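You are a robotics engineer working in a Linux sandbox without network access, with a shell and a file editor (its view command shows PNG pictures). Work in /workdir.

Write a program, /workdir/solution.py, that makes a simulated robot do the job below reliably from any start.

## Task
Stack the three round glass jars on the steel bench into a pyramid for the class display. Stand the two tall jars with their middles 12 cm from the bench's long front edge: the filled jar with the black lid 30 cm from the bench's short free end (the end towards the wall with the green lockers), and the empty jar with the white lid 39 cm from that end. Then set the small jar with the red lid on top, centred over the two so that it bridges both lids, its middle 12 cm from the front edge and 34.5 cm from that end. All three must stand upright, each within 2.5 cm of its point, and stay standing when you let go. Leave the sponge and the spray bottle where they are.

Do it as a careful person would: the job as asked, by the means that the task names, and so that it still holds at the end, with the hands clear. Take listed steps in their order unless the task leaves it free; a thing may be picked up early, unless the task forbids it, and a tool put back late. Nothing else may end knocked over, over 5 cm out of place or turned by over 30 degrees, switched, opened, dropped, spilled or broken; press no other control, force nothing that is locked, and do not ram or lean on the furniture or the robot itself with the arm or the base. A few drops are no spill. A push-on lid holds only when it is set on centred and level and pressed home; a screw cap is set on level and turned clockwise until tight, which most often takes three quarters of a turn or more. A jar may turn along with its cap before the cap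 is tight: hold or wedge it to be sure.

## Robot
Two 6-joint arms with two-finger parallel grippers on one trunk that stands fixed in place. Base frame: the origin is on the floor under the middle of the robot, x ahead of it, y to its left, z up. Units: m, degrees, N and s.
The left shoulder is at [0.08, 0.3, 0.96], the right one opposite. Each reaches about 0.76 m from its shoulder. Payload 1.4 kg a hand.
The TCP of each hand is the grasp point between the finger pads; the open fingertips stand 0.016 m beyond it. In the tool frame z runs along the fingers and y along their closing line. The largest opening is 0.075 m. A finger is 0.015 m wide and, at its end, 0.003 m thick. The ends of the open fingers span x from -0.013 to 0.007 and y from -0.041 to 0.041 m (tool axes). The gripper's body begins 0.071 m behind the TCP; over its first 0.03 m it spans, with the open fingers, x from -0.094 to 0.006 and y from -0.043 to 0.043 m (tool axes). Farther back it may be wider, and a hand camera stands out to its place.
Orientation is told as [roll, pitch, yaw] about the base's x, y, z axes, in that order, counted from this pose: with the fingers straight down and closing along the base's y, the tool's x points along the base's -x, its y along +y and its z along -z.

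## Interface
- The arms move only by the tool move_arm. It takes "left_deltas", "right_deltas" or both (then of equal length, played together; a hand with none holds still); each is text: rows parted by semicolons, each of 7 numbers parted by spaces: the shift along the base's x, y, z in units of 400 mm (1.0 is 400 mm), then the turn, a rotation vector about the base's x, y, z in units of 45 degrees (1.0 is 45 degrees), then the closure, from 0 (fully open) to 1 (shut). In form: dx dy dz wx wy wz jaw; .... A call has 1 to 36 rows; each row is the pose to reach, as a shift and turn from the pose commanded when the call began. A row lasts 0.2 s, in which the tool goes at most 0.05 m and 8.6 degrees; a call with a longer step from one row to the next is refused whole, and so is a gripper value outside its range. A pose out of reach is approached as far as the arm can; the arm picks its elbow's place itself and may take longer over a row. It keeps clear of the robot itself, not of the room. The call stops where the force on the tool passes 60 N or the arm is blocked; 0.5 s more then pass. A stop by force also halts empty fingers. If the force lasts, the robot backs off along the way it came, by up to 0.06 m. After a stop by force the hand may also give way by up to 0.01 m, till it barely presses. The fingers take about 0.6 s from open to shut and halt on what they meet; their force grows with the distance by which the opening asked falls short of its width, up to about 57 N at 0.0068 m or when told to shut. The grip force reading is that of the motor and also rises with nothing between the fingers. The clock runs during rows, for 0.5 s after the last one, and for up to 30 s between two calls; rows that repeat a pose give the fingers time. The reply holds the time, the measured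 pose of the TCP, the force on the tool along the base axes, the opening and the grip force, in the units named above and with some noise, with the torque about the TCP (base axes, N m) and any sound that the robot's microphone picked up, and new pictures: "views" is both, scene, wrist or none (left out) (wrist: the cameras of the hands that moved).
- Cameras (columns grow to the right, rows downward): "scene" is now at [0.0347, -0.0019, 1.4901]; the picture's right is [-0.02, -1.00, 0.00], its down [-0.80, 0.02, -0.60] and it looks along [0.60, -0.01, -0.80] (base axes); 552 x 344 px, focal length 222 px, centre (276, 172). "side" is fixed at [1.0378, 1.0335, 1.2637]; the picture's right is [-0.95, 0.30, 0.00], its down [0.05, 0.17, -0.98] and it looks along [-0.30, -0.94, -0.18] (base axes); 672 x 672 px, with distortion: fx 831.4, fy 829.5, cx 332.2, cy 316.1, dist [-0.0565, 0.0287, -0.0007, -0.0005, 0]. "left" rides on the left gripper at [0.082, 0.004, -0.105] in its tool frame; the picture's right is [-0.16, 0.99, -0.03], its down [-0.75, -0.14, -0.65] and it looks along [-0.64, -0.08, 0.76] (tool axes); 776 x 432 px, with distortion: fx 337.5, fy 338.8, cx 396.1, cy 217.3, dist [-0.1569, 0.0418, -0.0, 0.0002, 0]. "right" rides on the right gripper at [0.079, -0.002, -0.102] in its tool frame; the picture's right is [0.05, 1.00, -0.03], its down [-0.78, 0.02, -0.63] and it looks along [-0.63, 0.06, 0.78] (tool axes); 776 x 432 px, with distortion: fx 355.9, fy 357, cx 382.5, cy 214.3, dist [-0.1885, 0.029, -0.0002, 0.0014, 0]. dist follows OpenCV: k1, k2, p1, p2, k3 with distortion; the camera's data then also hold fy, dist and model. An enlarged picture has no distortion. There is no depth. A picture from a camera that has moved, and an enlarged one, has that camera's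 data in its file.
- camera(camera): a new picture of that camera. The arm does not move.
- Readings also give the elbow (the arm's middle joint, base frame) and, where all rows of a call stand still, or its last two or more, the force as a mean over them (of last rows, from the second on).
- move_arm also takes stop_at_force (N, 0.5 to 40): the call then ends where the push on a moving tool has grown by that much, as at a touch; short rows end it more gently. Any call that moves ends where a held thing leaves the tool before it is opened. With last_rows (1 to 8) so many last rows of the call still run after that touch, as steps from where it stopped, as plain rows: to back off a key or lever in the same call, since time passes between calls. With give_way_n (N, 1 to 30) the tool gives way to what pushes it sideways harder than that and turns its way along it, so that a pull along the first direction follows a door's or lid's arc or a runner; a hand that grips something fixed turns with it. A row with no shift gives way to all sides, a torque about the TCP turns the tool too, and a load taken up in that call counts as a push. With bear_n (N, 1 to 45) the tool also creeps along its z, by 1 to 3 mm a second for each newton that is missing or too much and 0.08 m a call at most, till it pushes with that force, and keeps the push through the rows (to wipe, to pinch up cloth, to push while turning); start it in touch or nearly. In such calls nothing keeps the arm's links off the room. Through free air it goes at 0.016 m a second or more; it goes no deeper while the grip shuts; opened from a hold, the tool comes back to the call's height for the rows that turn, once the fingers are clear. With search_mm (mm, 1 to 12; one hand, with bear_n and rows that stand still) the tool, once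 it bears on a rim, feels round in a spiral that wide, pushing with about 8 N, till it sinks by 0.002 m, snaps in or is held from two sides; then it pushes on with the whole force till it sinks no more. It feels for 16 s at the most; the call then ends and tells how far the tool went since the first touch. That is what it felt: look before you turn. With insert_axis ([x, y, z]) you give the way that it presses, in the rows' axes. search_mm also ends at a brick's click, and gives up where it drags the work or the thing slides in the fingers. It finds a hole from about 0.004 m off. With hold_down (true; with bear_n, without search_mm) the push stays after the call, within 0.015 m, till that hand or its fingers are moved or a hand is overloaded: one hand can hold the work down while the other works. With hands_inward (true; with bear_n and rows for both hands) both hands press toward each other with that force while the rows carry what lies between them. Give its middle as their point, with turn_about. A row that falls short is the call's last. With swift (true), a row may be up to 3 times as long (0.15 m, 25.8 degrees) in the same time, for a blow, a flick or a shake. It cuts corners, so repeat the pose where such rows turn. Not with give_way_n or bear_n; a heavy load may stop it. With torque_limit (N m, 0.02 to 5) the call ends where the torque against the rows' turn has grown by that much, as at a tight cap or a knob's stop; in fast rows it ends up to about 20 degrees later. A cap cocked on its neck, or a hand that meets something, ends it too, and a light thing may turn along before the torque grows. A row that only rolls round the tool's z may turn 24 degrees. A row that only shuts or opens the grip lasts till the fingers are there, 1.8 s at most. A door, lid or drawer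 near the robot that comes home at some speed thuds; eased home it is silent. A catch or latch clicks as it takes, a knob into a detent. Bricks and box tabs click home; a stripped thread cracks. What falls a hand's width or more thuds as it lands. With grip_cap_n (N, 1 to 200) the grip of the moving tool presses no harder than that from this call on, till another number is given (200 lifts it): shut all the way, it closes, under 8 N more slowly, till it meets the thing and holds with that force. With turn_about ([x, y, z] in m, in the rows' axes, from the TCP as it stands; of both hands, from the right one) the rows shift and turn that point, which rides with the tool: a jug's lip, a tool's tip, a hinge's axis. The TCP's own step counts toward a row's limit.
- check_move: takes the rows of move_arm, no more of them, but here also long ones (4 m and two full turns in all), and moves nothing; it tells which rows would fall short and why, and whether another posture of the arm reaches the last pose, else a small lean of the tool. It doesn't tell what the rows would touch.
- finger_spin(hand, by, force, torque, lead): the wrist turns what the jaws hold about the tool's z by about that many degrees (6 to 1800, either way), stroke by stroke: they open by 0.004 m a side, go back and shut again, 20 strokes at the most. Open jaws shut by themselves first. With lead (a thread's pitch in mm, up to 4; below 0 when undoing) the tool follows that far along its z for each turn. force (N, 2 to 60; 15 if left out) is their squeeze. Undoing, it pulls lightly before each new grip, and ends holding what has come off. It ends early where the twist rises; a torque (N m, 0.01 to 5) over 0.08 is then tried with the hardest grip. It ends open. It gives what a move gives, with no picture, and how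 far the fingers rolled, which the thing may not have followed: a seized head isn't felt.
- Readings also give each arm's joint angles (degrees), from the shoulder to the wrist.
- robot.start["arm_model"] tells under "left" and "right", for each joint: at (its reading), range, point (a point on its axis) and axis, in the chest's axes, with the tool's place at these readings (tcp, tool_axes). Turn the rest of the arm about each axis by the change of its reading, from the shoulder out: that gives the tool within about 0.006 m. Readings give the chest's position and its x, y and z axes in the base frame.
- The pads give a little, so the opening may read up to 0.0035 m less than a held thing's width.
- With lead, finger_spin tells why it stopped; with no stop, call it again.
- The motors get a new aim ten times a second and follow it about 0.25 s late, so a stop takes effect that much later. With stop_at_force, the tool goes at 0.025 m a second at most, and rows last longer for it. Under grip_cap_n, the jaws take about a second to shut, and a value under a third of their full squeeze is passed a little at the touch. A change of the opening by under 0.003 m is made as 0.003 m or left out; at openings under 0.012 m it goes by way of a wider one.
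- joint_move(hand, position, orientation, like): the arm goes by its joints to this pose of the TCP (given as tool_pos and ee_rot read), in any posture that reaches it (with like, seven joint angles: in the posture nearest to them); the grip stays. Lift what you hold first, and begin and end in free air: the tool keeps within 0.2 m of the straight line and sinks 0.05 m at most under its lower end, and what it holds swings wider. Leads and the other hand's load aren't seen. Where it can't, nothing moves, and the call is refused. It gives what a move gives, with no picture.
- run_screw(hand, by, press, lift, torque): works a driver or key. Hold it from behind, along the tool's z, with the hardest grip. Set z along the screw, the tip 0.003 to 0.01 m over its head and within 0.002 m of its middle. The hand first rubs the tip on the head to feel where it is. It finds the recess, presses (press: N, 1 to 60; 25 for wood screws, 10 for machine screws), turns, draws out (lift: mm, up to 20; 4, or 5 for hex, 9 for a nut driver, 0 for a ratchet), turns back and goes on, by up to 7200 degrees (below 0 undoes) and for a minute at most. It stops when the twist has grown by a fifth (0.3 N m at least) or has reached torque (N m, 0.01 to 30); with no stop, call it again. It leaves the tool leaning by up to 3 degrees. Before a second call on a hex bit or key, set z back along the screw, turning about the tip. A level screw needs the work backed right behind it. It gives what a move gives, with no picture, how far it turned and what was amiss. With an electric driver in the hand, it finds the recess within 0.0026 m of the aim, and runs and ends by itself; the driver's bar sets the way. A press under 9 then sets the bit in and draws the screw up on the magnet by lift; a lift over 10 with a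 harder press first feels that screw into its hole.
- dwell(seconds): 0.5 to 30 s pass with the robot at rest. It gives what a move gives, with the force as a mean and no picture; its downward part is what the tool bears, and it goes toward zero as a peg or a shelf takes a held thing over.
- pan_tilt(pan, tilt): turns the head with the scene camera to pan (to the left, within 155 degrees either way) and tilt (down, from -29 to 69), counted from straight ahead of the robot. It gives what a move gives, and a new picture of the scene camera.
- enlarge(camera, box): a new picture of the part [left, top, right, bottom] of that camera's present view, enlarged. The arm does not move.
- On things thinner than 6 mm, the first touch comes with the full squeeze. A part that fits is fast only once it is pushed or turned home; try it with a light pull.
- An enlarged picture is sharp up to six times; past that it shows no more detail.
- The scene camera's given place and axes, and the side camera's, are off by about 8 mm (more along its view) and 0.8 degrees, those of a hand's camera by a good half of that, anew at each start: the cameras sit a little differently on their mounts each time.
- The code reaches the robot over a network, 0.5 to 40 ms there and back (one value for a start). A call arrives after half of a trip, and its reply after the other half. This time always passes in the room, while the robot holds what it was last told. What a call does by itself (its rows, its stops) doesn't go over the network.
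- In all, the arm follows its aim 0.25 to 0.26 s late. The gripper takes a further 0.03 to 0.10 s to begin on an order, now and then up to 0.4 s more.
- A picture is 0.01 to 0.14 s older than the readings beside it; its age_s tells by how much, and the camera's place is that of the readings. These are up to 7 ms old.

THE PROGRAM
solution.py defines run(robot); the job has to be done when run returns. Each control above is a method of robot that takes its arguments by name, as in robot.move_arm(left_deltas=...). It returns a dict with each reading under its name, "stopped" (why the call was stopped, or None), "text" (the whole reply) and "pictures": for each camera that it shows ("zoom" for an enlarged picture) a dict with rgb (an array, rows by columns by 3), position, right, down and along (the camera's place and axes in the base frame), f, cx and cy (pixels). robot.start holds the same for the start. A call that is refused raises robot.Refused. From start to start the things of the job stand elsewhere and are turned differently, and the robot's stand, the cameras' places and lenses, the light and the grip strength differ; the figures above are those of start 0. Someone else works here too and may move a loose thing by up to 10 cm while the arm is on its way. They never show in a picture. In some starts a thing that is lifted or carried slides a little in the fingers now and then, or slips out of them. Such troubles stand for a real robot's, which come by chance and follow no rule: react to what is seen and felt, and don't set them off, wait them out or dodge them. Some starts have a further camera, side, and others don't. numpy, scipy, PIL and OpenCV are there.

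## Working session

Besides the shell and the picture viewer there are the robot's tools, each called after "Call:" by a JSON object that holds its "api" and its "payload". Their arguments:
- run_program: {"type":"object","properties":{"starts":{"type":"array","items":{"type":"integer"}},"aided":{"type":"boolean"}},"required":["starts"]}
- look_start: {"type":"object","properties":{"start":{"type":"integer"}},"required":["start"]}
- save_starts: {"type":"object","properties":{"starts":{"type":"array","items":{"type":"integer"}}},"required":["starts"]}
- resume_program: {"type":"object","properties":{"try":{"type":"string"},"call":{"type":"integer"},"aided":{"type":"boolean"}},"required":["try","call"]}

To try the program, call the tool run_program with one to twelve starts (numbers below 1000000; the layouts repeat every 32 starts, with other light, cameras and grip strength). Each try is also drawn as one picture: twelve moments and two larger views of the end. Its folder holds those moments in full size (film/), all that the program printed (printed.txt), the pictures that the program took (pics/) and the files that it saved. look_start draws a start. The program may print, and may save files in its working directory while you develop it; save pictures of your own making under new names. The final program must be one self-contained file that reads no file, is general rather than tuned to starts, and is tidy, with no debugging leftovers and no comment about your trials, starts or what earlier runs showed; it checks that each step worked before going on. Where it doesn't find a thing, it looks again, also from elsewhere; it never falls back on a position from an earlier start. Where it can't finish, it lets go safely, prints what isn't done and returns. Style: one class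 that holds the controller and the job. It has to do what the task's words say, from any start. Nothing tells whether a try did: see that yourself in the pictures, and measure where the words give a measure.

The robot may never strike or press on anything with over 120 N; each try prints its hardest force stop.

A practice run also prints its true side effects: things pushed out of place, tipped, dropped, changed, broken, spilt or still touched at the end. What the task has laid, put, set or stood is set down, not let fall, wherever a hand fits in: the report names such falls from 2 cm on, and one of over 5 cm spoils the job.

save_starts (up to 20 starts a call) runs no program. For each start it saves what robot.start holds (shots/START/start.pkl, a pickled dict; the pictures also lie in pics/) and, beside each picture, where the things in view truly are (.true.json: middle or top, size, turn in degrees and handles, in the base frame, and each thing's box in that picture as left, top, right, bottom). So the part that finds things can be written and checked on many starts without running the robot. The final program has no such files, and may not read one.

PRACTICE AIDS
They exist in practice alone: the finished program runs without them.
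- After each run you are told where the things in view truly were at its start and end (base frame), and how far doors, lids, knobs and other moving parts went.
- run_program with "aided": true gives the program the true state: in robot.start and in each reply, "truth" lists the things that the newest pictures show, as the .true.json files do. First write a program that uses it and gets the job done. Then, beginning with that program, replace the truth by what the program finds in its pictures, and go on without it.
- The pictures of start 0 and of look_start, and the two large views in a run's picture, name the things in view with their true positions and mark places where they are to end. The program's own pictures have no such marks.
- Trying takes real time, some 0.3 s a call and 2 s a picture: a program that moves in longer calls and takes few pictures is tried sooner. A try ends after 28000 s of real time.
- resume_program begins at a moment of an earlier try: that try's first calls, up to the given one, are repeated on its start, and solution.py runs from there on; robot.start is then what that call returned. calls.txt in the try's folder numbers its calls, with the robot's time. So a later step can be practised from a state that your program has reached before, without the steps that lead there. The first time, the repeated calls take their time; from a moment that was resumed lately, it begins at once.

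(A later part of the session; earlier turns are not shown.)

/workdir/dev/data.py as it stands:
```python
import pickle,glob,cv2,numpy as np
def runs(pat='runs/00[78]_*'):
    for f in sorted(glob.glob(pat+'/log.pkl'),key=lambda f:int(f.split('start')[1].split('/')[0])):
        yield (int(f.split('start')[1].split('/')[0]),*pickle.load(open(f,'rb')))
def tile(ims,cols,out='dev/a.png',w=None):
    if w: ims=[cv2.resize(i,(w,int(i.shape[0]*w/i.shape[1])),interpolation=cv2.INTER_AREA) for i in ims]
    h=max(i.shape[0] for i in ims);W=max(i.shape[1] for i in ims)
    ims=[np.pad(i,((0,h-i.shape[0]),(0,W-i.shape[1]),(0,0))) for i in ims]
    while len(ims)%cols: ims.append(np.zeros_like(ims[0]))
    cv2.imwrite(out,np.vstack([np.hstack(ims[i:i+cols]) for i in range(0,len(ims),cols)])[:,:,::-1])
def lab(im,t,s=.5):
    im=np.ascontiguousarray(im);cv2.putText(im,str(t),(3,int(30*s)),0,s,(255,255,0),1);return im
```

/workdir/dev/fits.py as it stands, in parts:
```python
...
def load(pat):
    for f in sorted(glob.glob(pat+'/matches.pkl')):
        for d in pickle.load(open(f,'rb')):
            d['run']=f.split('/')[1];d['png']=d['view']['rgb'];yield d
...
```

View /workdir/runs/019_start97/film.png

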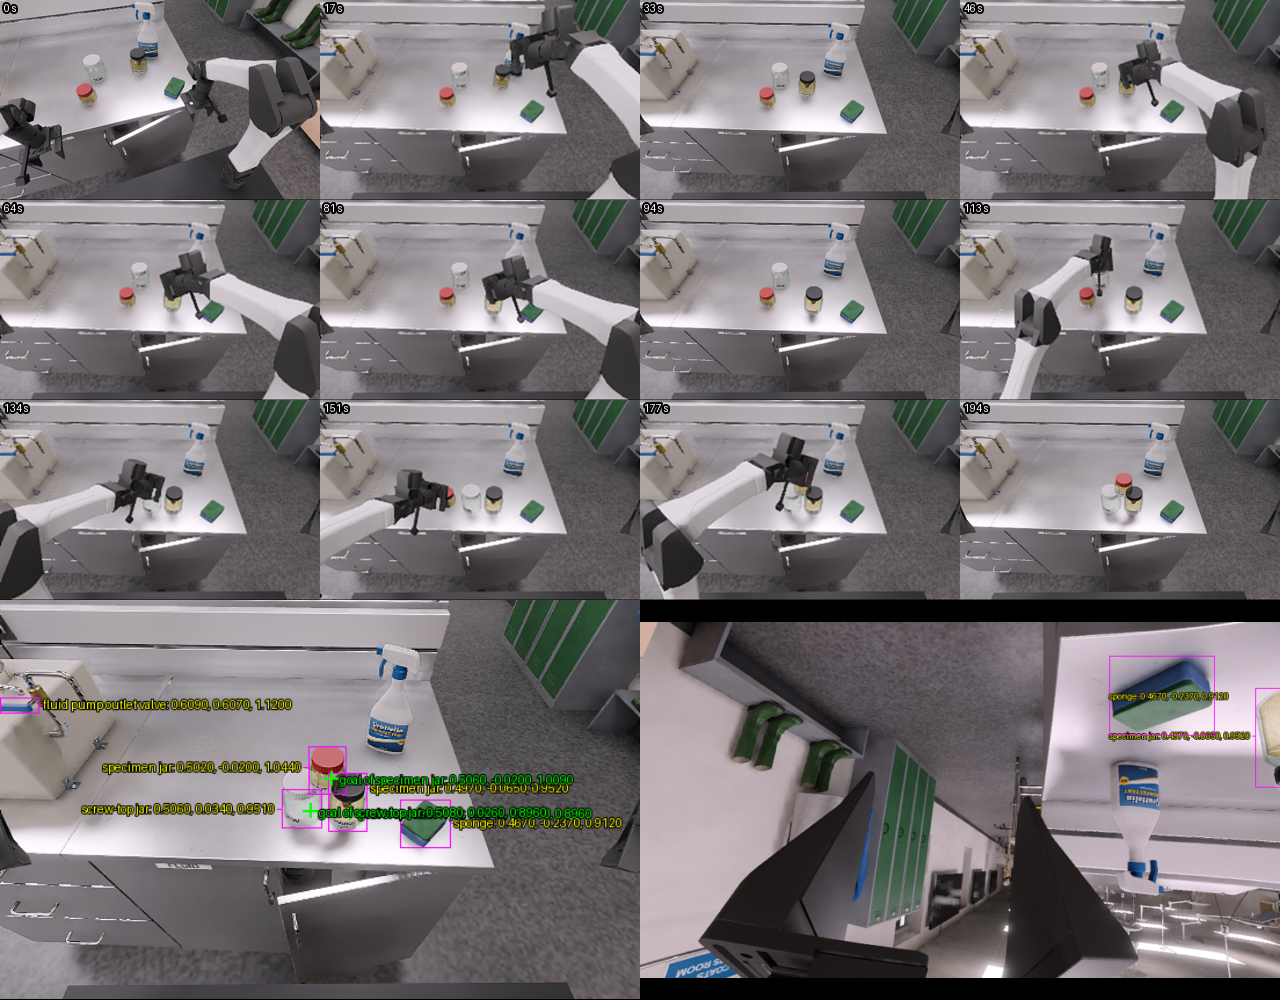

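Call:
{"api": "run_program", "payload": {"starts": [102,103,104,105,106,107,108,109,110,111,112,113]}}

```text
start 102: the program ran to its end; ended at 219 s after 181 calls; force stops 0; side effects: none; picture: runs/020_start102/film.png
truly, at the start (base frame, m): specimen jar middle [0.683, -0.15, 0.954], turned 178.0 degrees; fluid worktop top [0.722, 0.121, 0.898], turned -87.0 degrees; screw-top jar middle [0.65, 0.127, 0.953], turned -87.0 degrees; specimen jar middle [0.53, 0.182, 0.933], turned 61.0 degrees; sponge middle [0.542, -0.201, 0.914]; lid middle [0.65, 0.127, 1.003], turned -87.0 degrees; fluid cupboard left door middle [0.403, 0.331, 0.486], turned to 0.0 degrees (shut 0.0, open 100.0)
truly, at the end (base frame, m): specimen jar middle [0.505, -0.046, 0.954], turned -179.0 degrees; fluid worktop top [0.722, 0.121, 0.898], turned -87.0 degrees; screw-top jar middle [0.494, 0.049, 0.953], turned -121.0 degrees; specimen jar middle [0.502, 0.008, 1.046], turned 67.0 degrees; fluid pump outlet valve middle [0.551, 0.636, 1.121], turned to -0.0 degrees (shut 0.0, open 90.0); sponge middle [0.542, -0.201, 0.914]; lid middle [0.494, 0.049, 1.003], turned -121.0 degrees
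truly, parts that move: fluid cupboard left door turns from 0 (shut) to 100 (open) degrees: 0 at the start, 0 to 0 on the way, 0 at the end; fluid pump outlet valve turns from 0 (shut) to 90 (open) degrees: -0 at the start, -0 to -0 on the way, -0 at the end; second disinfectant bottle trigger turns from 0 (shut) to 20 (open) degrees: -0 at the start, -0 to -0 on the way, -0 at the end
The pyramid stands.

start 103: the program ran to its end; ended at 166 s after 137 calls; force stops 0; side effects: none; picture: runs/020_start103/film.png
truly, at the start (base frame, m): specimen jar middle [0.634, -0.002, 0.941], turned 84.0 degrees; fluid worktop top [0.703, 0.13, 0.886], turned -87.0 degrees; screw-top jar middle [0.652, 0.158, 0.94], turned -178.0 degrees; specimen jar middle [0.519, 0.251, 0.921], turned 164.0 degrees; sponge middle [0.576, -0.187, 0.902]; lid middle [0.652, 0.158, 0.99], turned -178.0 degrees; fluid cupboard left door middle [0.392, 0.339, 0.481], turned to 0.0 degrees (shut 0.0, open 100.0)
truly, at the end (base frame, m): specimen jar middle [0.492, -0.03, 0.941], turned 84.0 degrees; fluid worktop top [0.703, 0.13, 0.886], turned -87.0 degrees; screw-top jar middle [0.491, 0.061, 0.94], turned 177.0 degrees; specimen jar middle [0.496, 0.016, 1.032], turned 150.0 degrees; fluid pump outlet valve middle [0.538, 0.638, 1.106], turned to -0.0 degrees (shut 0.0, open 90.0)
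truly, parts that move: fluid cupboard left door turns from 0 (shut) to 100 (open) degrees: 0 at the start, 0 to 0 on the way, 0 at the end; fluid pump outlet valve turns from 0 (shut) to 90 (open) degrees: -0 at the start, -0 to -0 on the way, -0 at the end; second disinfectant bottle trigger turns from 0 (shut) to 20 (open) degrees: -0 at the start, -0 to -0 on the way, -0 at the end
The pyramid stands.

start 104: the program ran to its end; ended at 218 s after 178 calls; force stops 0; side effects: none; picture: runs/020_start104/film.png
truly, at the start (base frame, m): specimen jar middle [0.675, -0.222, 0.943], turned -81.0 degrees; fluid worktop top [0.734, -0.071, 0.888], turned -92.0 degrees; screw-top jar middle [0.665, -0.059, 0.942], turned -92.0 degrees; specimen jar middle [0.529, 0.033, 0.923], turned -52.0 degrees; sponge middle [0.52, -0.371, 0.904]; glycerol bottle middle [0.549, -0.357, 0.606], turned -44.0 degrees; fluid pump switch middle [0.543, 0.606, 0.963], turned to -24.0 degrees (shut -24.0, open 24.0); fluid pump outlet valve middle [0.611, 0.448, 1.108], turned to -0.0 degrees (shut 0.0, open 90.0); fluid cupboard right door middle [0.388, -0.286, 0.483], turned to 9.9 degrees (shut 0.0, open 100.0); phenoxy mix bottle middle [0.605, -0.223, 0.606], turned -72.0 degrees; fluid cupboard left door middle [0.44, 0.162, 0.483], turned to 0.0 degrees (shut 0.0, open 100.0); lid middle [0.665, -0.059, 0.992], turned -92.0 degrees
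truly, at the end (base frame, m): specimen jar middle [0.511, -0.21, 0.943], turned -81.0 degrees; fluid worktop top [0.734, -0.071, 0.888], turned -92.0 degrees; screw-top jar middle [0.514, -0.122, 0.942], turned -102.0 degrees; specimen jar middle [0.513, -0.17, 1.034], turned -57.0 degrees; sponge middle [0.52, -0.371, 0.904]; fluid pump outlet valve middle [0.611, 0.448, 1.108], turned to -0.0 degrees (shut 0.0, open 90.0); fluid pump switch middle [0.543, 0.606, 0.963], turned to -24.0 degrees (shut -24.0, open 24.0); lid middle [0.514, -0.122, 0.992], turned -102.0 degrees
truly, parts that move: fluid pump switch turns from -24 (shut) to 24 (open) degrees: -24 at the start, -24 to -24 on the way, -24 at the end; fluid pump outlet valve turns from 0 (shut) to 90 (open) degrees: -0 at the start, -0 to -0 on the way, -0 at the end; fluid cupboard right door turns from 0 (shut) to 100 (open) degrees: 9.9 at the start, 9.9 to 9.9 on the way, 9.9 at the end; fluid cupboard left door turns from 0 (shut) to 100 (open) degrees: 0 at the start, 0 to 0 on the way, 0 at the end; second disinfectant bottle trigger turns from 0 (shut) to 20 (open) degrees: -0 at the start, -0 to -0 on the way, -0 at the end
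The pyramid stands.

start 105: the program ran to its end; ended at 178 s after 144 calls; force stops 0; side effects: none; picture: runs/020_start105/film.png
truly, at the start (base frame, m): specimen jar middle [0.686, 0.007, 0.932], turned 100.0 degrees; fluid worktop top [0.76, 0.149, 0.878], turned -84.0 degrees; screw-top jar middle [0.657, 0.147, 0.931], turned 89.0 degrees; specimen jar middle [0.533, 0.224, 0.912], turned 51.0 degrees; sponge middle [0.582, -0.208, 0.894]; lid middle [0.657, 0.147, 0.981], turned 89.0 degrees; fluid cupboard left door middle [0.391, 0.336, 0.473], turned to 11.5 degrees (shut 0.0, open 100.0); wetting fluid bottle middle [0.602, 0.294, 0.595], turned -117.0 degrees; wetting fluid bottle middle [0.537, 0.495, 0.595], turned -17.0 degrees
truly, at the end (base frame, m): specimen jar middle [0.558, -0.025, 0.932], turned 94.0 degrees; fluid worktop top [0.76, 0.149, 0.878], turned -84.0 degrees; screw-top jar middle [0.553, 0.065, 0.932], turned 77.0 degrees; specimen jar middle [0.56, 0.023, 1.024], turned 44.0 degrees; fluid pump outlet valve middle [0.563, 0.646, 1.097], turned to -0.0 degrees (shut 0.0, open 90.0)
truly, parts that move: fluid cupboard left door turns from 0 (shut) to 100 (open) degrees: 11.5 at the start, 11.5 to 11.5 on the way, 11.5 at the end; fluid pump outlet valve turns from 0 (shut) to 90 (open) degrees: -0 at the start, -0 to -0 on the way, -0 at the end; second disinfectant bottle trigger turns from 0 (shut) to 20 (open) degrees: -0 at the start, -0 to -0 on the way, -0 at the end
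The pyramid stands.

start 106: the program ran to its end; ended at 86 s after 58 calls; force stops 0; side effects: none; picture: runs/020_start106/film.png
truly, at the start (base frame, m): specimen jar middle [0.722, 0.095, 0.959], turned 9.0 degrees; fluid worktop top [0.769, 0.167, 0.903], turned -85.0 degrees; screw-top jar middle [0.7, 0.208, 0.958], turned -1.0 degrees; specimen jar middle [0.541, 0.284, 0.939], turned 101.0 degrees; sponge middle [0.535, -0.147, 0.92]; fluid cupboard left door middle [0.444, 0.367, 0.492], turned to 0.0 degrees (shut 0.0, open 100.0); lid middle [0.7, 0.208, 1.009], turned -1.0 degrees
truly, at the end (base frame, m): specimen jar middle [0.755, 0.003, 0.959], turned 19.0 degrees; fluid worktop top [0.769, 0.167, 0.903], turned -85.0 degrees; screw-top jar middle [0.7, 0.208, 0.958], turned -1.0 degrees; specimen jar middle [0.541, 0.284, 0.939], turned 101.0 degrees; fluid pump outlet valve middle [0.581, 0.676, 1.127], turned to -0.0 degrees (shut 0.0, open 90.0); sponge middle [0.535, -0.147, 0.92]
truly, parts that move: fluid cupboard left door turns from 0 (shut) to 100 (open) degrees: 0 at the start, 0 to 0 on the way, 0 at the end; fluid pump outlet valve turns from 0 (shut) to 90 (open) degrees: -0 at the start, -0 to -0 on the way, -0 at the end; second disinfectant bottle trigger turns from 0 (shut) to 20 (open) degrees: -0 at the start, -0 to -0 on the way, -0 at the end
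Not done: the jar with the black lid is not seen standing at its point.
Not done: the jar with the white lid is not seen standing at its point.
Not done: the jar with the red lid is not seen standing at its point.

start 107: the program ran to its end; ended at 350 s after 291 calls; force stops 0; side effects: none; picture: runs/020_start107/film.png
truly, at the start (base frame, m): specimen jar middle [0.591, -0.149, 0.957], turned -140.0 degrees; fluid worktop top [0.747, -0.096, 0.901], turned -140.0 degrees; screw-top jar middle [0.715, -0.013, 0.956], turned 48.0 degrees; specimen jar middle [0.687, 0.103, 0.937], turned 131.0 degrees; sponge middle [0.361, -0.156, 0.918]; disinfectant bottle middle [0.567, -0.361, 1.039], turned -120.0 degrees; second disinfectant bottle trigger middle [0.585, -0.329, 1.131], turned to -0.0 degrees (shut 0.0, open 20.0)
truly, at the end (base frame, m): specimen jar middle [0.48, -0.03, 0.957], turned -122.0 degrees; fluid worktop top [0.747, -0.096, 0.901], turned -140.0 degrees; screw-top jar middle [0.548, 0.031, 0.956], turned 51.0 degrees; specimen jar middle [0.515, 0.001, 1.05], turned 124.0 degrees; sponge middle [0.361, -0.156, 0.918]; disinfectant bottle middle [0.567, -0.361, 1.039], turned -120.0 degrees; second disinfectant bottle trigger middle [0.585, -0.329, 1.131], turned to -0.0 degrees (shut 0.0, open 20.0)
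truly, parts that move: second disinfectant bottle trigger turns from 0 (shut) to 20 (open) degrees: -0 at the start, -0 to -0 on the way, -0 at the end
The pyramid stands.

start 108: the program ran to its end; ended at 174 s after 145 calls; force stops 0; side effects: none; picture: runs/020_start108/film.png
truly, at the start (base frame, m): specimen jar middle [0.659, -0.085, 0.932], turned 92.0 degrees; fluid worktop top [0.713, 0.16, 0.877], turned -85.0 degrees; screw-top jar middle [0.656, 0.18, 0.931], turned -85.0 degrees; specimen jar middle [0.515, 0.25, 0.912], turned -163.0 degrees; sponge middle [0.537, -0.19, 0.894]; lid middle [0.656, 0.18, 0.981], turned -85.0 degrees; fluid cupboard left door middle [0.394, 0.358, 0.472], turned to 0.0 degrees (shut 0.0, open 100.0)
truly, at the end (base frame, m): specimen jar middle [0.506, -0.005, 0.932], turned 98.0 degrees; fluid worktop top [0.713, 0.16, 0.877], turned -85.0 degrees; screw-top jar middle [0.502, 0.088, 0.931], turned -97.0 degrees; specimen jar middle [0.502, 0.039, 1.023], turned -176.0 degrees; fluid pump outlet valve middle [0.53, 0.662, 1.097], turned to -0.0 degrees (shut 0.0, open 90.0); lid middle [0.502, 0.088, 0.981], turned -97.0 degrees
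truly, parts that move: fluid cupboard left door turns from 0 (shut) to 100 (open) degrees: 0 at the start, 0 to 0 on the way, 0 at the end; fluid pump outlet valve turns from 0 (shut) to 90 (open) degrees: -0 at the start, -0 to -0 on the way, -0 at the end; second disinfectant bottle trigger turns from 0 (shut) to 20 (open) degrees: -0 at the start, -0 to -0 on the way, -0 at the end
The pyramid stands.

start 109: the program ran to its end; ended at 278 s after 234 calls; force stops 0; side effects: none; picture: runs/020_start109/film.png
truly, at the start (base frame, m): specimen jar middle [0.702, -0.159, 0.93], turned 87.0 degrees; fluid worktop top [0.736, -0.021, 0.875], turned -87.0 degrees; screw-top jar middle [0.707, 0.004, 0.929], turned -86.0 degrees; specimen jar middle [0.546, 0.074, 0.91], turned -46.0 degrees; sponge middle [0.603, -0.325, 0.891]; fluid pump outlet valve middle [0.57, 0.486, 1.095], turned to -0.0 degrees (shut 0.0, open 90.0); fluid pump switch middle [0.489, 0.637, 0.949], turned to -24.0 degrees (shut -24.0, open 24.0); fluid cupboard right door middle [0.448, -0.26, 0.47], turned to 0.0 degrees (shut 0.0, open 100.0); fluid cupboard left door middle [0.424, 0.187, 0.47], turned to 0.0 degrees (shut 0.0, open 100.0)
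truly, at the end (base frame, m): specimen jar middle [0.524, -0.176, 0.93], turned 84.0 degrees; fluid worktop top [0.736, -0.021, 0.875], turned -87.0 degrees; screw-top jar middle [0.525, -0.079, 0.929], turned -104.0 degrees; specimen jar middle [0.524, -0.126, 1.021], turned -53.0 degrees; fluid pump outlet valve middle [0.57, 0.486, 1.095], turned to -0.0 degrees (shut 0.0, open 90.0); fluid pump switch middle [0.489, 0.637, 0.949], turned to -24.0 degrees (shut -24.0, open 24.0); sponge middle [0.603, -0.325, 0.891]; fluid pump pressure dial middle [0.484, 0.747, 0.96], turned to 0.0 degrees (shut 0.0, open 240.0)
truly, parts that move: fluid pump outlet valve turns from 0 (shut) to 90 (open) degrees: -0 at the start, -0 to -0 on the way, -0 at the end; fluid pump switch turns from -24 (shut) to 24 (open) degrees: -24 at the start, -24 to -24 on the way, -24 at the end; fluid cupboard right door turns from 0 (shut) to 100 (open) degrees: 0 at the start, 0 to 0 on the way, 0 at the end; fluid cupboard left door turns from 0 (shut) to 100 (open) degrees: 0 at the start, 0 to 0 on the way, 0 at the end; fluid pump pressure dial turns from 0 (shut) to 240 (open) degrees: 0 at the start, 0 to 0 on the way, 0 at the end; second disinfectant bottle trigger turns from 0 (shut) to 20 (open) degrees: -0 at the start, -0 to -0 on the way, -0 at the end
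The pyramid stands.

start 110: the program ran to its end; ended at 207 s after 167 calls; force stops 0; side effects: none; picture: runs/020_start110/film.png
truly, at the start (base frame, m): specimen jar middle [0.695, -0.093, 0.928], turned -88.0 degrees; fluid worktop top [0.749, 0.059, 0.873], turned -88.0 degrees; screw-top jar middle [0.656, 0.062, 0.927], turned 9.0 degrees; specimen jar middle [0.54, 0.108, 0.908], turned -67.0 degrees; sponge middle [0.618, -0.212, 0.889]; disinfectant bottle middle [0.762, -0.207, 1.008], turned -61.0 degrees; glycerol bottle middle [0.624, -0.31, 0.591], turned -93.0 degrees; wetting fluid bottle middle [0.559, 0.207, 0.591], turned -102.0 degrees; phenoxy mix bottle middle [0.612, -0.121, 0.591], turned -51.0 degrees; wetting fluid bottle middle [0.575, 0.386, 0.591], turned -107.0 degrees; second disinfectant bottle trigger middle [0.744, -0.175, 1.098], turned to -0.0 degrees (shut 0.0, open 20.0); fluid cupboard right door middle [0.429, -0.179, 0.468], turned to 7.3 degrees (shut 0.0, open 100.0); lid middle [0.656, 0.062, 0.977], turned 9.0 degrees; fluid pump outlet valve middle [0.589, 0.568, 1.093], turned to -0.0 degrees (shut 0.0, open 90.0); table tag middle [0.439, 0.668, 0.683], turned -87.0 degrees; fluid cupboard left door middle [0.439, 0.271, 0.468], turned to 0.0 degrees (shut 0.0, open 100.0)
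truly, at the end (base frame, m): specimen jar middle [0.536, -0.098, 0.928], turned -79.0 degrees; fluid worktop top [0.749, 0.059, 0.873], turned -88.0 degrees; screw-top jar middle [0.537, -0.01, 0.927], turned -11.0 degrees; specimen jar middle [0.536, -0.055, 1.019], turned -73.0 degrees; fluid pump outlet valve middle [0.589, 0.568, 1.093], turned to -0.0 degrees (shut 0.0, open 90.0); fluid pump switch middle [0.51, 0.72, 0.947], turned to -24.0 degrees (shut -24.0, open 24.0)
truly, parts that move: second disinfectant bottle trigger turns from 0 (shut) to 20 (open) degrees: -0 at the start, -0 to -0 on the way, -0 at the end; fluid cupboard right door turns from 0 (shut) to 100 (open) degrees: 7.3 at the start, 7.3 to 7.3 on the way, 7.3 at the end; fluid pump outlet valve turns from 0 (shut) to 90 (open) degrees: -0 at the start, -0 to -0 on the way, -0 at the end; fluid cupboard left door turns from 0 (shut) to 100 (open) degrees: 0 at the start, 0 to 0 on the way, 0 at the end; fluid pump switch turns from -24 (shut) to 24 (open) degrees: -24 at the start, -24 to -24 on the way, -24 at the end
The pyramid stands.

start 111: the program ran to its end; ended at 262 s after 220 calls; force stops 0; side effects: none; picture: runs/020_start111/film.png
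truly, at the start (base frame, m): specimen jar middle [0.684, -0.003, 0.925], turned -165.0 degrees; fluid worktop top [0.761, 0.139, 0.871], turned -86.0 degrees; screw-top jar middle [0.692, 0.144, 0.924], turned -86.0 degrees; specimen jar middle [0.593, 0.172, 0.905], turned 95.0 degrees; sponge middle [0.557, -0.18, 0.887]; lid middle [0.692, 0.144, 0.973], turned -86.0 degrees; wetting fluid bottle middle [0.577, 0.315, 0.594], turned -88.0 degrees; phenoxy mix bottle middle [0.604, 0.148, 0.594], turned -131.0 degrees; wetting fluid bottle middle [0.603, 0.468, 0.594], turned -125.0 degrees; fluid cupboard left door middle [0.377, 0.344, 0.473], turned to 19.7 degrees (shut 0.0, open 100.0); fluid pump outlet valve middle [0.591, 0.635, 1.087], turned to -0.0 degrees (shut 0.0, open 90.0); disinfectant bottle middle [0.825, -0.203, 1.003], turned -94.0 degrees
truly, at the end (base frame, m): specimen jar middle [0.552, -0.016, 0.925], turned -164.0 degrees; fluid worktop top [0.761, 0.139, 0.871], turned -86.0 degrees; screw-top jar middle [0.548, 0.074, 0.924], turned -102.0 degrees; specimen jar middle [0.544, 0.027, 1.014], turned 75.0 degrees; fluid pump outlet valve middle [0.591, 0.635, 1.087], turned to -0.0 degrees (shut 0.0, open 90.0)
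truly, parts that move: fluid cupboard left door turns from 0 (shut) to 100 (open) degrees: 19.7 at the start, 19.7 to 19.7 on the way, 19.7 at the end; fluid pump outlet valve turns from 0 (shut) to 90 (open) degrees: -0 at the start, -0 to -0 on the way, -0 at the end; second disinfectant bottle trigger turns from 0 (shut) to 20 (open) degrees: -0 at the start, -0 to -0 on the way, -0 at the end
The pyramid stands.

start 112: the program ran to its end; ended at 255 s after 213 calls; force stops 0; side effects: none; picture: runs/020_start112/film.png
truly, at the start (base frame, m): specimen jar middle [0.611, -0.249, 0.937], turned 98.0 degrees; fluid worktop top [0.712, 0.0, 0.882], turned -91.0 degrees; screw-top jar middle [0.642, 0.011, 0.936], turned -91.0 degrees; specimen jar middle [0.52, 0.059, 0.917], turned 119.0 degrees; sponge middle [0.442, -0.304, 0.899]; fluid pump outlet valve middle [0.585, 0.518, 1.102], turned to -0.0 degrees (shut 0.0, open 90.0); fluid cupboard left door middle [0.416, 0.231, 0.478], turned to 0.0 degrees (shut 0.0, open 100.0); fluid cupboard right door middle [0.405, -0.217, 0.478], turned to 0.0 degrees (shut 0.0, open 100.0); fluid pump switch middle [0.516, 0.675, 0.957], turned to -24.0 degrees (shut -24.0, open 24.0)
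truly, at the end (base frame, m): specimen jar middle [0.49, -0.14, 0.937], turned 101.0 degrees; fluid worktop top [0.712, 0.0, 0.882], turned -91.0 degrees; screw-top jar middle [0.49, -0.048, 0.936], turned -111.0 degrees; specimen jar middle [0.487, -0.092, 1.028], turned 113.0 degrees; sponge middle [0.442, -0.304, 0.899]; fluid pump outlet valve middle [0.585, 0.518, 1.102], turned to -0.0 degrees (shut 0.0, open 90.0); fluid pump switch middle [0.516, 0.675, 0.957], turned to -24.0 degrees (shut -24.0, open 24.0)
truly, parts that move: fluid pump outlet valve turns from 0 (shut) to 90 (open) degrees: -0 at the start, -0 to -0 on the way, -0 at the end; fluid cupboard left door turns from 0 (shut) to 100 (open) degrees: 0 at the start, 0 to 0 on the way, 0 at the end; fluid cupboard right door turns from 0 (shut) to 100 (open) degrees: 0 at the start, 0 to 0 on the way, 0 at the end; fluid pump switch turns from -24 (shut) to 24 (open) degrees: -24 at the start, -24 to -24 on the way, -24 at the end; second disinfectant bottle trigger turns from 0 (shut) to 20 (open) degrees: -0 at the start, -0 to -0 on the way, -0 at the end
The pyramid stands.

start 113: the program ran to its end; ended at 190 s after 160 calls; force stops 0; side effects: none; picture: runs/020_start113/film.png
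truly, at the start (base frame, m): specimen jar middle [0.661, -0.031, 0.929], turned 176.0 degrees; fluid worktop top [0.721, 0.084, 0.874], turned -94.0 degrees; screw-top jar middle [0.673, 0.085, 0.928], turned 179.0 degrees; specimen jar middle [0.569, 0.177, 0.909], turned -42.0 degrees; sponge middle [0.472, -0.23, 0.89]; lid middle [0.673, 0.085, 0.978], turned 179.0 degrees; fluid cupboard left door middle [0.434, 0.326, 0.469], turned to 0.0 degrees (shut 0.0, open 100.0); disinfectant bottle middle [0.741, -0.245, 1.009], turned -145.0 degrees
truly, at the end (base frame, m): specimen jar middle [0.491, -0.049, 0.929], turned -178.0 degrees; fluid worktop top [0.721, 0.084, 0.874], turned -94.0 degrees; screw-top jar middle [0.497, 0.044, 0.928], turned 161.0 degrees; specimen jar middle [0.493, -0.004, 1.02], turned -48.0 degrees; sponge middle [0.472, -0.23, 0.89]; fluid pump outlet valve middle [0.613, 0.607, 1.094], turned to -0.0 degrees (shut 0.0, open 90.0)
truly, parts that move: fluid cupboard left door turns from 0 (shut) to 100 (open) degrees: 0 at the start, 0 to 0 on the way, 0 at the end; fluid pump outlet valve turns from 0 (shut) to 90 (open) degrees: -0 at the start, -0 to -0 on the way, -0 at the end; second disinfectant bottle trigger turns from 0 (shut) to 20 (open) degrees: -0 at the start, -0 to -0 on the way, -0 at the end
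The pyramid stands.
```

```bash
cd /workdir && dev/sum.sh runs/020*; grep -v zoom runs/020_start106/dbg.txt | cut -c1-150
```

```text
== 020_102 [b188,291 w464,270 r524,154] 8:b>300,120 R c0.6 d26 T5,1 T0,1 [b301,118] 61:w>393,118 L c1.2 d30 T3,7 T-2,-2 [w395,111] 111:r>351,114 L c1.1 d34 131:SLIP z120 [r485,138] 139:r>351,114 L c1.6 d38 T3,3 [r353,116^]
== 020_103 [b322,263 w479,289 r579,162] 8:b>300,120 R c0.3 d30 T1,1 [b302,121] 50:w>394,121 L c0.5 d38 T-2,3 [w392,125] 94:r>350,123 L c1.2 d38 T-1,5 [r346,127^]
== 020_104 [b292,285 w455,271 r541,132] 8:b>300,120 R c0.3 d34 15:LOST0.08 [b316,241] 22:b>300,120 R c0.2 d38 T-2,3 [b298,121] 66:w>390,121 R c1.3 d26 T-3,4 [b298,120 w385,121] 108:r>345,121 R c1.1 d38 126:SLIP z114 [r538,131] 134:r>345,121 R c1.1 d38 T-3,1 [w386,122 r337,120^]
== 020_105 [b316,251 w457,237 r547,122] 8:b>300,120 L c0.9 d18 T-1,1 [b298,119] 60:w>390,119 L c0.4 d38 T-0,3 [w389,123] 101:r>346,121 L c1.1 d38 T1,4 [b298,120 w388,123 r345,124^]
== 020_106 [b390,289 w503,277 r593,128] 8:b>300,120 L c1.4 d14 15:LOST-0.07 [b294,304 r592,128] 23:b>300,120 R c12.9 d10 50:SLIP z153 [b296,315]
== 020_107 [b300,280 w480,259 r535,154] 10:b>300,120 R c0.3 d38 17:LOST-0.03 [b283,364 w481,259] 25:b>300,120 R c0.7 d38 T3,10 T-1,3 [b298,121] 76:w>390,121 L c2.4 d10 TNone(0.34) [b293,121 w373,107] 141:w>385,121 L c7.1 d10 [w373,108] 175:w>385,121 L c8.5 d34 T-4,3 T0,1(0.38) [w384,118] 236:r>341,120 L c3.7 d26 T-15,1 T-1,1 [w383,119 r337,121^]
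== 020_108 [b208,263 w472,282 r553,150] 8:b>300,120 R c0.3 d34 T5,1 T-0,-2 [b300,119 w471,282] 58:w>392,119 L c0.6 d38 T2,2 [w393,123] 102:r>350,121 L c1.1 d38 T-3,-2 [r344,119^]
== 020_109 [b306,295 w466,311 r545,154] 8:b>300,120 R c0.5 d26 13:LOST-0.03 [b367,295 w467,311] 25:b>300,120 R c0.7 d22 59:SLIP z231 [b368,282] 68:b>300,120 R c0.4 d30 T6,2 T-1,-1 [b298,117] 128:w>390,117 R c2.4 d14 TNone(0.30) [w391,119] 177:r>347,118 R c1.1 d34 T7,-8 T0,1 [b297,116 w393,124 r346,117^]
== 020_110 [b298,278 w454,245 r505,132] 8:b>300,120 R c0.5 d26 T-0,3 [b300,120] 52:w>392,120 L c1.7 d22 72:SLIP z169 [w451,248] 81:w>392,120 R c2.3 d18 TNone(0.21) [w387,123] 124:r>346,122 L c1.1 d30 T-1,-1 [w387,124 r341,120^]
== 020_111 [b308,250 w455,266 r490,170] 8:b>300,120 R c0.6 d22 T4,-1 [b304,118] 71:w>396,118 L c2.4 d22 TNone(0.28) [w403,118] 115:w>396,118 L c1.0 d38 T-2,-0 [w394,118] 158:r>352,118 L c1.0 d38 165:LOST0.23 [r477,248] 173:r>352,118 L c1.1 d30 T-1,-2 [b303,117 r346,111^]
== 020_112 [b196,244 w456,268 r500,146] 8:b>300,120 R c0.3 d38 15:LOST0.26 [b214,334] 23:b>300,120 R c0.7 d30 T0,1 [b301,121] 67:w>393,121 R c1.7 d22 95:SLIP z147 [w405,243] 105:w>393,121 L c1.0 d26 T-1,8 T-1,-2 [w392,118] 158:r>349,120 L c1.0 d30 T-4,4 T-1,-0 [w392,119 r346,116^]
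== 020_113 [b330,287 w446,291 r531,182] 8:b>300,120 R c0.4 d30 T5,0 T2,-2 [b301,118] 62:w>393,118 L c0.8 d30 T1,1 [w394,117] 115:r>351,118 L c1.1 d38 T-1,-1 [w394,118 r345,115^]
  8 SURVEY t9 size 1.011 black 390,289 red 593,128 white 503,277 clutter 3
  8 CARRY black to 300,120 left cost 1.4 dip 14 yaw [-6, -24] via 390,289
 11   fingers 0.60 1.3,2.7,-3.1
 11   sight 0.64 rel 113.4,20.4,-60.1 shift 5.1,16.4,0.1 skew [1.9 1.4] 
 13   fingers 0.60 1.3,2.7,-3.1
 13   sight 0.61 rel 106.7,-0.1,-59.7 shift 3.2,16.3,0.5 skew [2.  1.6] 
 15   fingers 0.61 1.3,2.6,-3.4
 15   sight -0.07 rel 66.5,-2.0,-22.1 shift 3.2,16.2,0.5 skew [2.  1.6] LOST
 23 SURVEY t32 size 1.011 black 294,304 red 592,128 white 503,277 clutter 3
 23 CARRY black to 300,120 right cost 12.9 dip 10 yaw [24, 30] via 294,304
 26   fingers 0.54 3.6,2.1,0.1
 26   sight 0.61 rel 114.5,5.4,-60.7 shift 7.6,8.3,2.5 skew [-1.8  1. ] 
 28   fingers 0.58 3.0,2.1,0.2
 28   sight 0.63 rel 109.0,0.6,-58.2 shift 7.0,10.2,2.6 skew [-1.9  0.9] 
 30   fingers 0.58 3.0,2.1,0.2
 30   sight 0.62 rel 69.2,-0.6,-19.2 shift 7.8,10.6,2.6 skew [-2.2  1.6] 
 32   fingers 0.58 3.0,2.1,0.2
 32   sight 0.51 rel 38.0,0.1,0.9 shift 9.5,7.8,2.7 skew [-2.2  1.6] 
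 34   fingers 0.58 3.0,2.1,0.2
 34   sight 0.52 rel 19.5,0.2,0.5 shift 8.8,6.7,2.5 skew [-2.2  1.6] 
 36   fingers 0.58 3.0,2.1,0.2
 36   sight 0.50 rel 0.8,0.0,-8.9 shift 6.2,9.0,3.7 skew [-2.1  1.6] 
 38   fingers 0.58 3.0,2.1,0.2
 38   sight 0.45 rel -0.5,1.0,7.1 shift 6.9,11.2,4.4 skew [-2.2  1.6] 
 40   fingers 0.58 3.0,2.1,0.2
 40   sight 0.53 rel 2.0,0.6,6.1 shift 6.8,12.4,5.4 skew [-2.2  1.6] 
 42   fingers 0.58 3.0,2.1,0.2
 42   sight 0.53 rel 3.3,-0.0,-3.6 shift 8.1,11.3,4.6 skew [-2.1  1.6] 
 44   fingers 0.58 3.0,2.1,0.2
 44   sight 0.49 rel 0.9,-1.0,1.9 shift 6.6,9.8,3.6 skew [-2.2  1.6] 
 46   send err -1,2,-2 z 98 load 0.0 felt -1.1 open 68.0  
 47   send err -1,-2,38 z 137 load 4.5 felt 3.6 open 68.3  
 48   send err 1,3,0 z 100 load 3.6 felt 1.0 open 68.3  
 49   send err -5,-6,20 z 132 load 3.6 felt 3.0 open 68.3  
 50   send err -1,-1,40 z 153 load 3.0 felt 0.3 open 0.0  stopped in row 2 (right hand): the held thing left the tool; the commanded pose is now the m
 51   send err 0,-1,30 z 143 load 0.0 felt 1.2 open 74.8  
 52   send err 1,1,-12 z 139 load 0.0 felt -0.3 open 74.8  
 58 SURVEY t86 size 1.011 black 296,315 red 592,128 white 503,277 clutter 3
```

View /workdir/runs/020_start106/film.png

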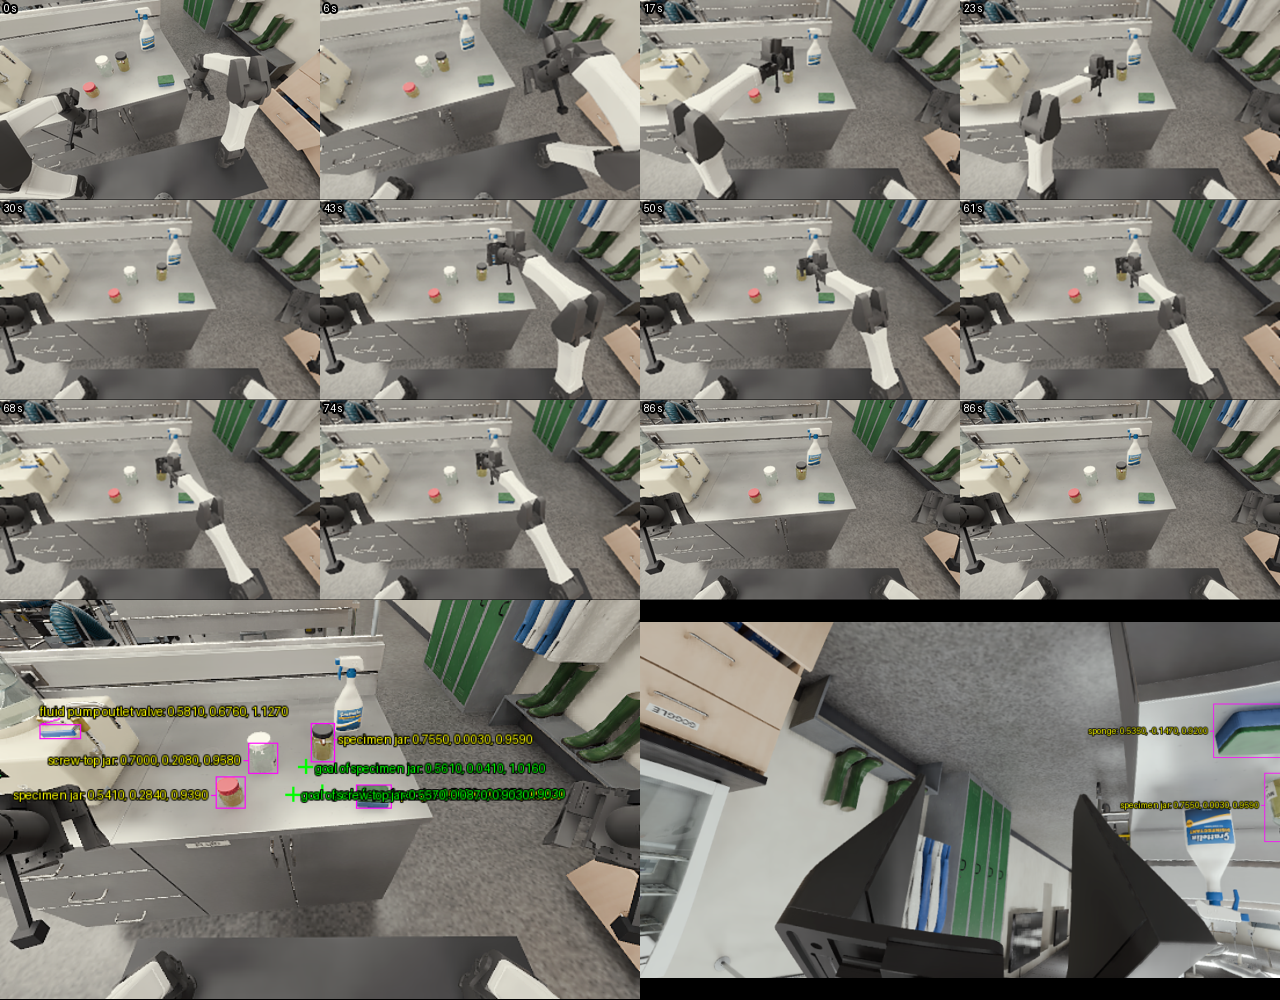

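```bash
cd /workdir && grep -v -e zoom -e fingers runs/020_start109/dbg.txt | awk '$1>=40 && $1<=68' | cut -c1-130; grep -v -e zoom -e fingers runs/020_start110/dbg.txt | awk '$1>=64 && $1<=81' | cut -c1-130; grep -v -e zoom -e fingers runs/019_start96/dbg.txt | awk '$1>=32 && $1<=50' | cut -c1-130
```

```text
 40   sight 0.55 rel -1.5,1.0,-1.1 shift -12.8,-0.5,7.8 skew [-2.5 -3.4] 
 42   send err 2,-0,1 z 99 load 0.0 felt 0.1 open 66.9  
 43   send err 1,1,1 z 102 load 4.5 felt 4.4 open 66.9  
 44   send err -0,-2,-10 z 104 load 4.5 felt 4.4 open 66.9  
 45   send err -2,0,-10 z 104 load 4.4 felt 4.9 open 66.9  
 46   send err -2,-2,-9 z 105 load 4.9 felt 5.7 open 66.9  
 47   send err -2,-1,-8 z 106 load 5.7 felt 6.7 open 66.9  
 48   send err -1,-2,-8 z 106 load 6.7 felt 7.5 open 66.9  
 49   send err 0,1,-3 z 111 load 7.5 felt 7.5 open 66.9  
 50   send err 0,-0,-13 z 115 load 7.5 felt 7.0 open 66.8  
 51   send err 1,-2,-7 z 121 load 7.0 felt 7.6 open 66.8  
 52   send err 1,2,-6 z 123 load 7.6 felt 7.3 open 66.8  
 53   send err 1,-1,-7 z 121 load 7.3 felt 7.3 open 66.8  
 54   send err 0,2,-9 z 119 load 7.3 felt 7.3 open 66.8  
 55   send err 2,-3,-9 z 120 load 7.3 felt 7.4 open 66.8  
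 56   send err 0,1,-9 z 119 load 7.4 felt 7.6 open 66.8  
 57   send err 1,-1,-8 z 120 load 7.6 felt 7.7 open 66.8  
 58   send err 1,2,-4 z 125 load 7.7 felt 7.9 open 66.8  
 59   send err 94,43,103 z 231 load 7.7 felt -0.3 open 0.0  stopped in row 4 (right hand): the held thing left the tool; the comma
 60   send err 94,43,103 z 231 load 0.0 felt -0.3 open 75.0  
 61   send err 0,0,-1 z 238 load 0.0 felt 0.2 open 75.0  
 68 SURVEY t85 size 1.002 black 368,282 red 545,154 white 467,311 clutter 3
 68 CARRY black to 300,120 right cost 0.4 dip 30 yaw [18, 18] via 316,160
 65   sight 0.49 rel 22.6,-0.6,1.1 shift 14.5,11.3,-18.7 skew [-1.3  3.1] 
 67   sight 0.43 rel -0.0,0.9,1.7 shift 13.9,12.6,-19.1 skew [-1.3  3.1] 
 69   send err -0,-1,-2 z 98 load 0.0 felt 0.1 open 70.4  
 70   send err 1,2,-1 z 99 load 1.3 felt 1.2 open 70.4  
 71   send err -2,0,-5 z 108 load 1.3 felt 2.0 open 70.4  
 72   send err 2,-0,9 z 169 load 1.3 felt 0.3 open 0.0  stopped in row 6 (left hand): the held thing left the tool; the commanded 
 73   send err 2,-0,9 z 169 load 0.0 felt 0.3 open 75.1  
 74   send err 1,1,-4 z 181 load 0.0 felt -0.2 open 75.1  
 81 SURVEY t103 size 1.001 black 300,120 red 505,132 white 451,248 clutter 3
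 81 CARRY white to 392,120 right cost 2.3 dip 18 yaw [18, 0] via 439,245
 32   sight 0.56 rel 34.8,-3.6,-1.5 shift 0.4,5.1,7.1 skew [ 2.5 -1.3] 
 34   sight 0.61 rel 34.8,-1.0,0.0 shift 0.1,5.3,8.3 skew [ 2.5 -1.3] 
 36   sight 0.56 rel 20.3,0.2,-1.2 shift -0.5,5.3,7.4 skew [ 2.5 -1.3] 
 38   sight 0.49 rel 0.9,0.4,-0.9 shift -0.5,6.3,7.2 skew [ 2.5 -1.3] 
 40   send err 0,-2,1 z 99 load 0.0 felt 0.1 open 66.0  
 41   send err 0,-1,4 z 104 load 4.5 felt 4.4 open 66.0  
 42   send err 0,2,3 z 116 load 4.5 felt 3.8 open 66.0  
 43   send err -1,3,6 z 133 load 4.5 felt 4.2 open 66.0  
 44   send err 1,-2,4 z 131 load 4.2 felt 4.1 open 66.0  
 45   send err -0,0,1 z 128 load 4.2 felt 4.2 open 66.0  
 46   send err -0,-1,0 z 127 load 4.2 felt 4.2 open 66.0  
 47   send err -0,1,1 z 128 load 4.2 felt 4.3 open 66.0  
 48   slippage 0.8 0.38 tilt 1.1
 49   send err 0,-1,-1 z 110 load 4.2 felt 4.3 open 66.0  
 50   send err -1,1,0 z 107 load 4.2 felt 4.3 open 66.0  
```

```bash
cd /workdir && sed -n '45,52p' runs/020_start106/calls.txt | cut -c1-400; cat dev/t_reach.py | head -40
```

```text
45 64.3 s enlarge
46 68.1 s move_arm
47 70.6 s move_arm
48 72.2 s move_arm
49 74.0 s move_arm
50 75.2 s move_arm
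51 77.0 s move_arm
52 78.7 s move_arm
import sys;sys.path.insert(0,'dev')
from t_plan import *
S=dict(scenes());m=S[0]
for n in('black','red'):
  for y in(0,.15):
    line=f'{n} y{y}'
    for x in np.arange(.68,.81,.02):
        m.tops={n:np.array([x,y,m.lid_height(n)])};p=m.plan(n,np.array([.55,0,m.lid_height(n)]));line+=f' {x:.2f}:{p.cost:.0f}/d{np.degrees(np.arcsin(-p.route[0][1][2,2])):.0f}'
    print(line)
```

```bash
cd /workdir && cat dev/t_plan.py | head -30; python3 - <<'EOF'
import json,glob,numpy as np
rng=np.random.default_rng(0)
R={'black':[],'white':[],'red':[]}
for s in range(20):
    T={}
    for f in glob.glob(f'shots/{s}/pics/*.true.json'):
        d=json.load(open(f)); d=d if isinstance(d,list) else d.get('things',d)
        for t in d:
            n=t['name']
            if n=='specimen jar': n='black' if np.prod(t['size'])>0.00058 else 'red'
            T['white' if n=='screw-top jar' else n]=t
    for n in R:
        if n not in T: continue
        c=np.array(T[n]['centre'][:2]); a=rng.uniform(0,2*np.pi,2000); r=rng.uniform(.05,.1,2000)
        p=c+np.c_[np.cos(a),np.sin(a)]*r[:,None]
        R[n].append((np.hypot(c[0]-.06,abs(c[1])-.3),np.hypot(p[:,0]-.06,abs(p[:,1])-.3)))
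for n in R:
    print(n,np.sort([round(a,3) for a,_ in R[n]])); d=np.concatenate([b for _,b in R[n]])
    print([ (t,round((d>t).mean(),3)) for t in (.70,.72,.735,.745,.755,.765,.775)])
EOF
```

```text
import sys,time;sys.path.insert(0,'dev')
from data import *
exec(''.join(open(f).read() for f in sorted(glob.glob('src/*.py'))))
def mm(v): return ','.join('%.0f' % x for x in np.ravel(v) * 1e3)
import os
if not os.path.exists('dev/scenes.pkl'):
  S=[]
  for s,T,L in runs():
    D=dict(L)
    class R: start=D['start']
    m=JarStacker(R);view=m.analyse(D['scene']['pictures']['scene'])
    for n in JARS: m.tops[n]=m.match_jar(m.analyse(D['zoom '+n]['pictures']['zoom']),n,m.candidates(view,n,m.lid_height(n))[0],.025,.14).top
    m.find_bench(view);m.clutter=m.find_clutter(view);m.robot=None;m.state=None;S.append((s,m.__dict__))
  pickle.dump(S,open('dev/scenes.pkl','wb'))
def desc(m,n,g,p):
    R=[r for _,r in p.route];return f" | {n[0]}>{mm(m.on_bench(g))} {p.hand[0]} c{p.cost:.1f} d{np.degrees(np.arcsin(-R[-1][2,2])):.0f} via {mm(m.on_bench(p.route[1][0]))}"
def scenes():
  for s,d in pickle.load(open('dev/scenes.pkl','rb')):
    m=JarStacker.__new__(JarStacker);m.__dict__=d;m.axes={n:UP for n in JARS};m.misses=[];yield s,m
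if __name__=='__main__':
  for s,m in scenes():
    line=f'{s:2d}';t0=time.time()
    for k in range(6):
        j=m.next_carries()
        if not j: break
        n,g,p=min(j,key=lambda c:c[2].cost);m.tops[n]=g;line+=desc(m,n,g,p)
    if s in(0,1,11,15): print(line,'%.1fs'%(time.time()-t0))
    if s in(0,):
      for pl in((.53,.12),(.5,.25)):
        line=''
black [0.552 0.553 0.599 0.608 0.615 0.62  0.621 0.636 0.641 0.643 0.646 0.647
 0.651 0.657 0.658 0.661 0.668 0.691 0.691 0.693]
[(0.7, np.float64(0.184)), (0.72, np.float64(0.1)), (0.735, np.float64(0.054)), (0.745, np.float64(0.032)), (0.755, np.float64(0.017)), (0.765, np.float64(0.008)), (0.775, np.float64(0.003))]
white [0.595 0.599 0.608 0.609 0.615 0.616 0.621 0.631 0.634 0.642 0.647 0.648
 0.65  0.65  0.651 0.651 0.664 0.687 0.711 0.715]
[(0.7, np.float64(0.185)), (0.72, np.float64(0.101)), (0.735, np.float64(0.058)), (0.745, np.float64(0.04)), (0.755, np.float64(0.028)), (0.765, np.float64(0.018)), (0.775, np.float64(0.01))]
red [0.449 0.458 0.462 0.465 0.479 0.481 0.482 0.483 0.485 0.485 0.501 0.502
 0.517 0.519 0.524 0.531 0.536 0.54  0.548 0.657]
[(0.7, np.float64(0.015)), (0.72, np.float64(0.008)), (0.735, np.float64(0.004)), (0.745, np.float64(0.002)), (0.755, np.float64(0.0)), (0.765, np.float64(0.0)), (0.775, np.float64(0.0))]
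```

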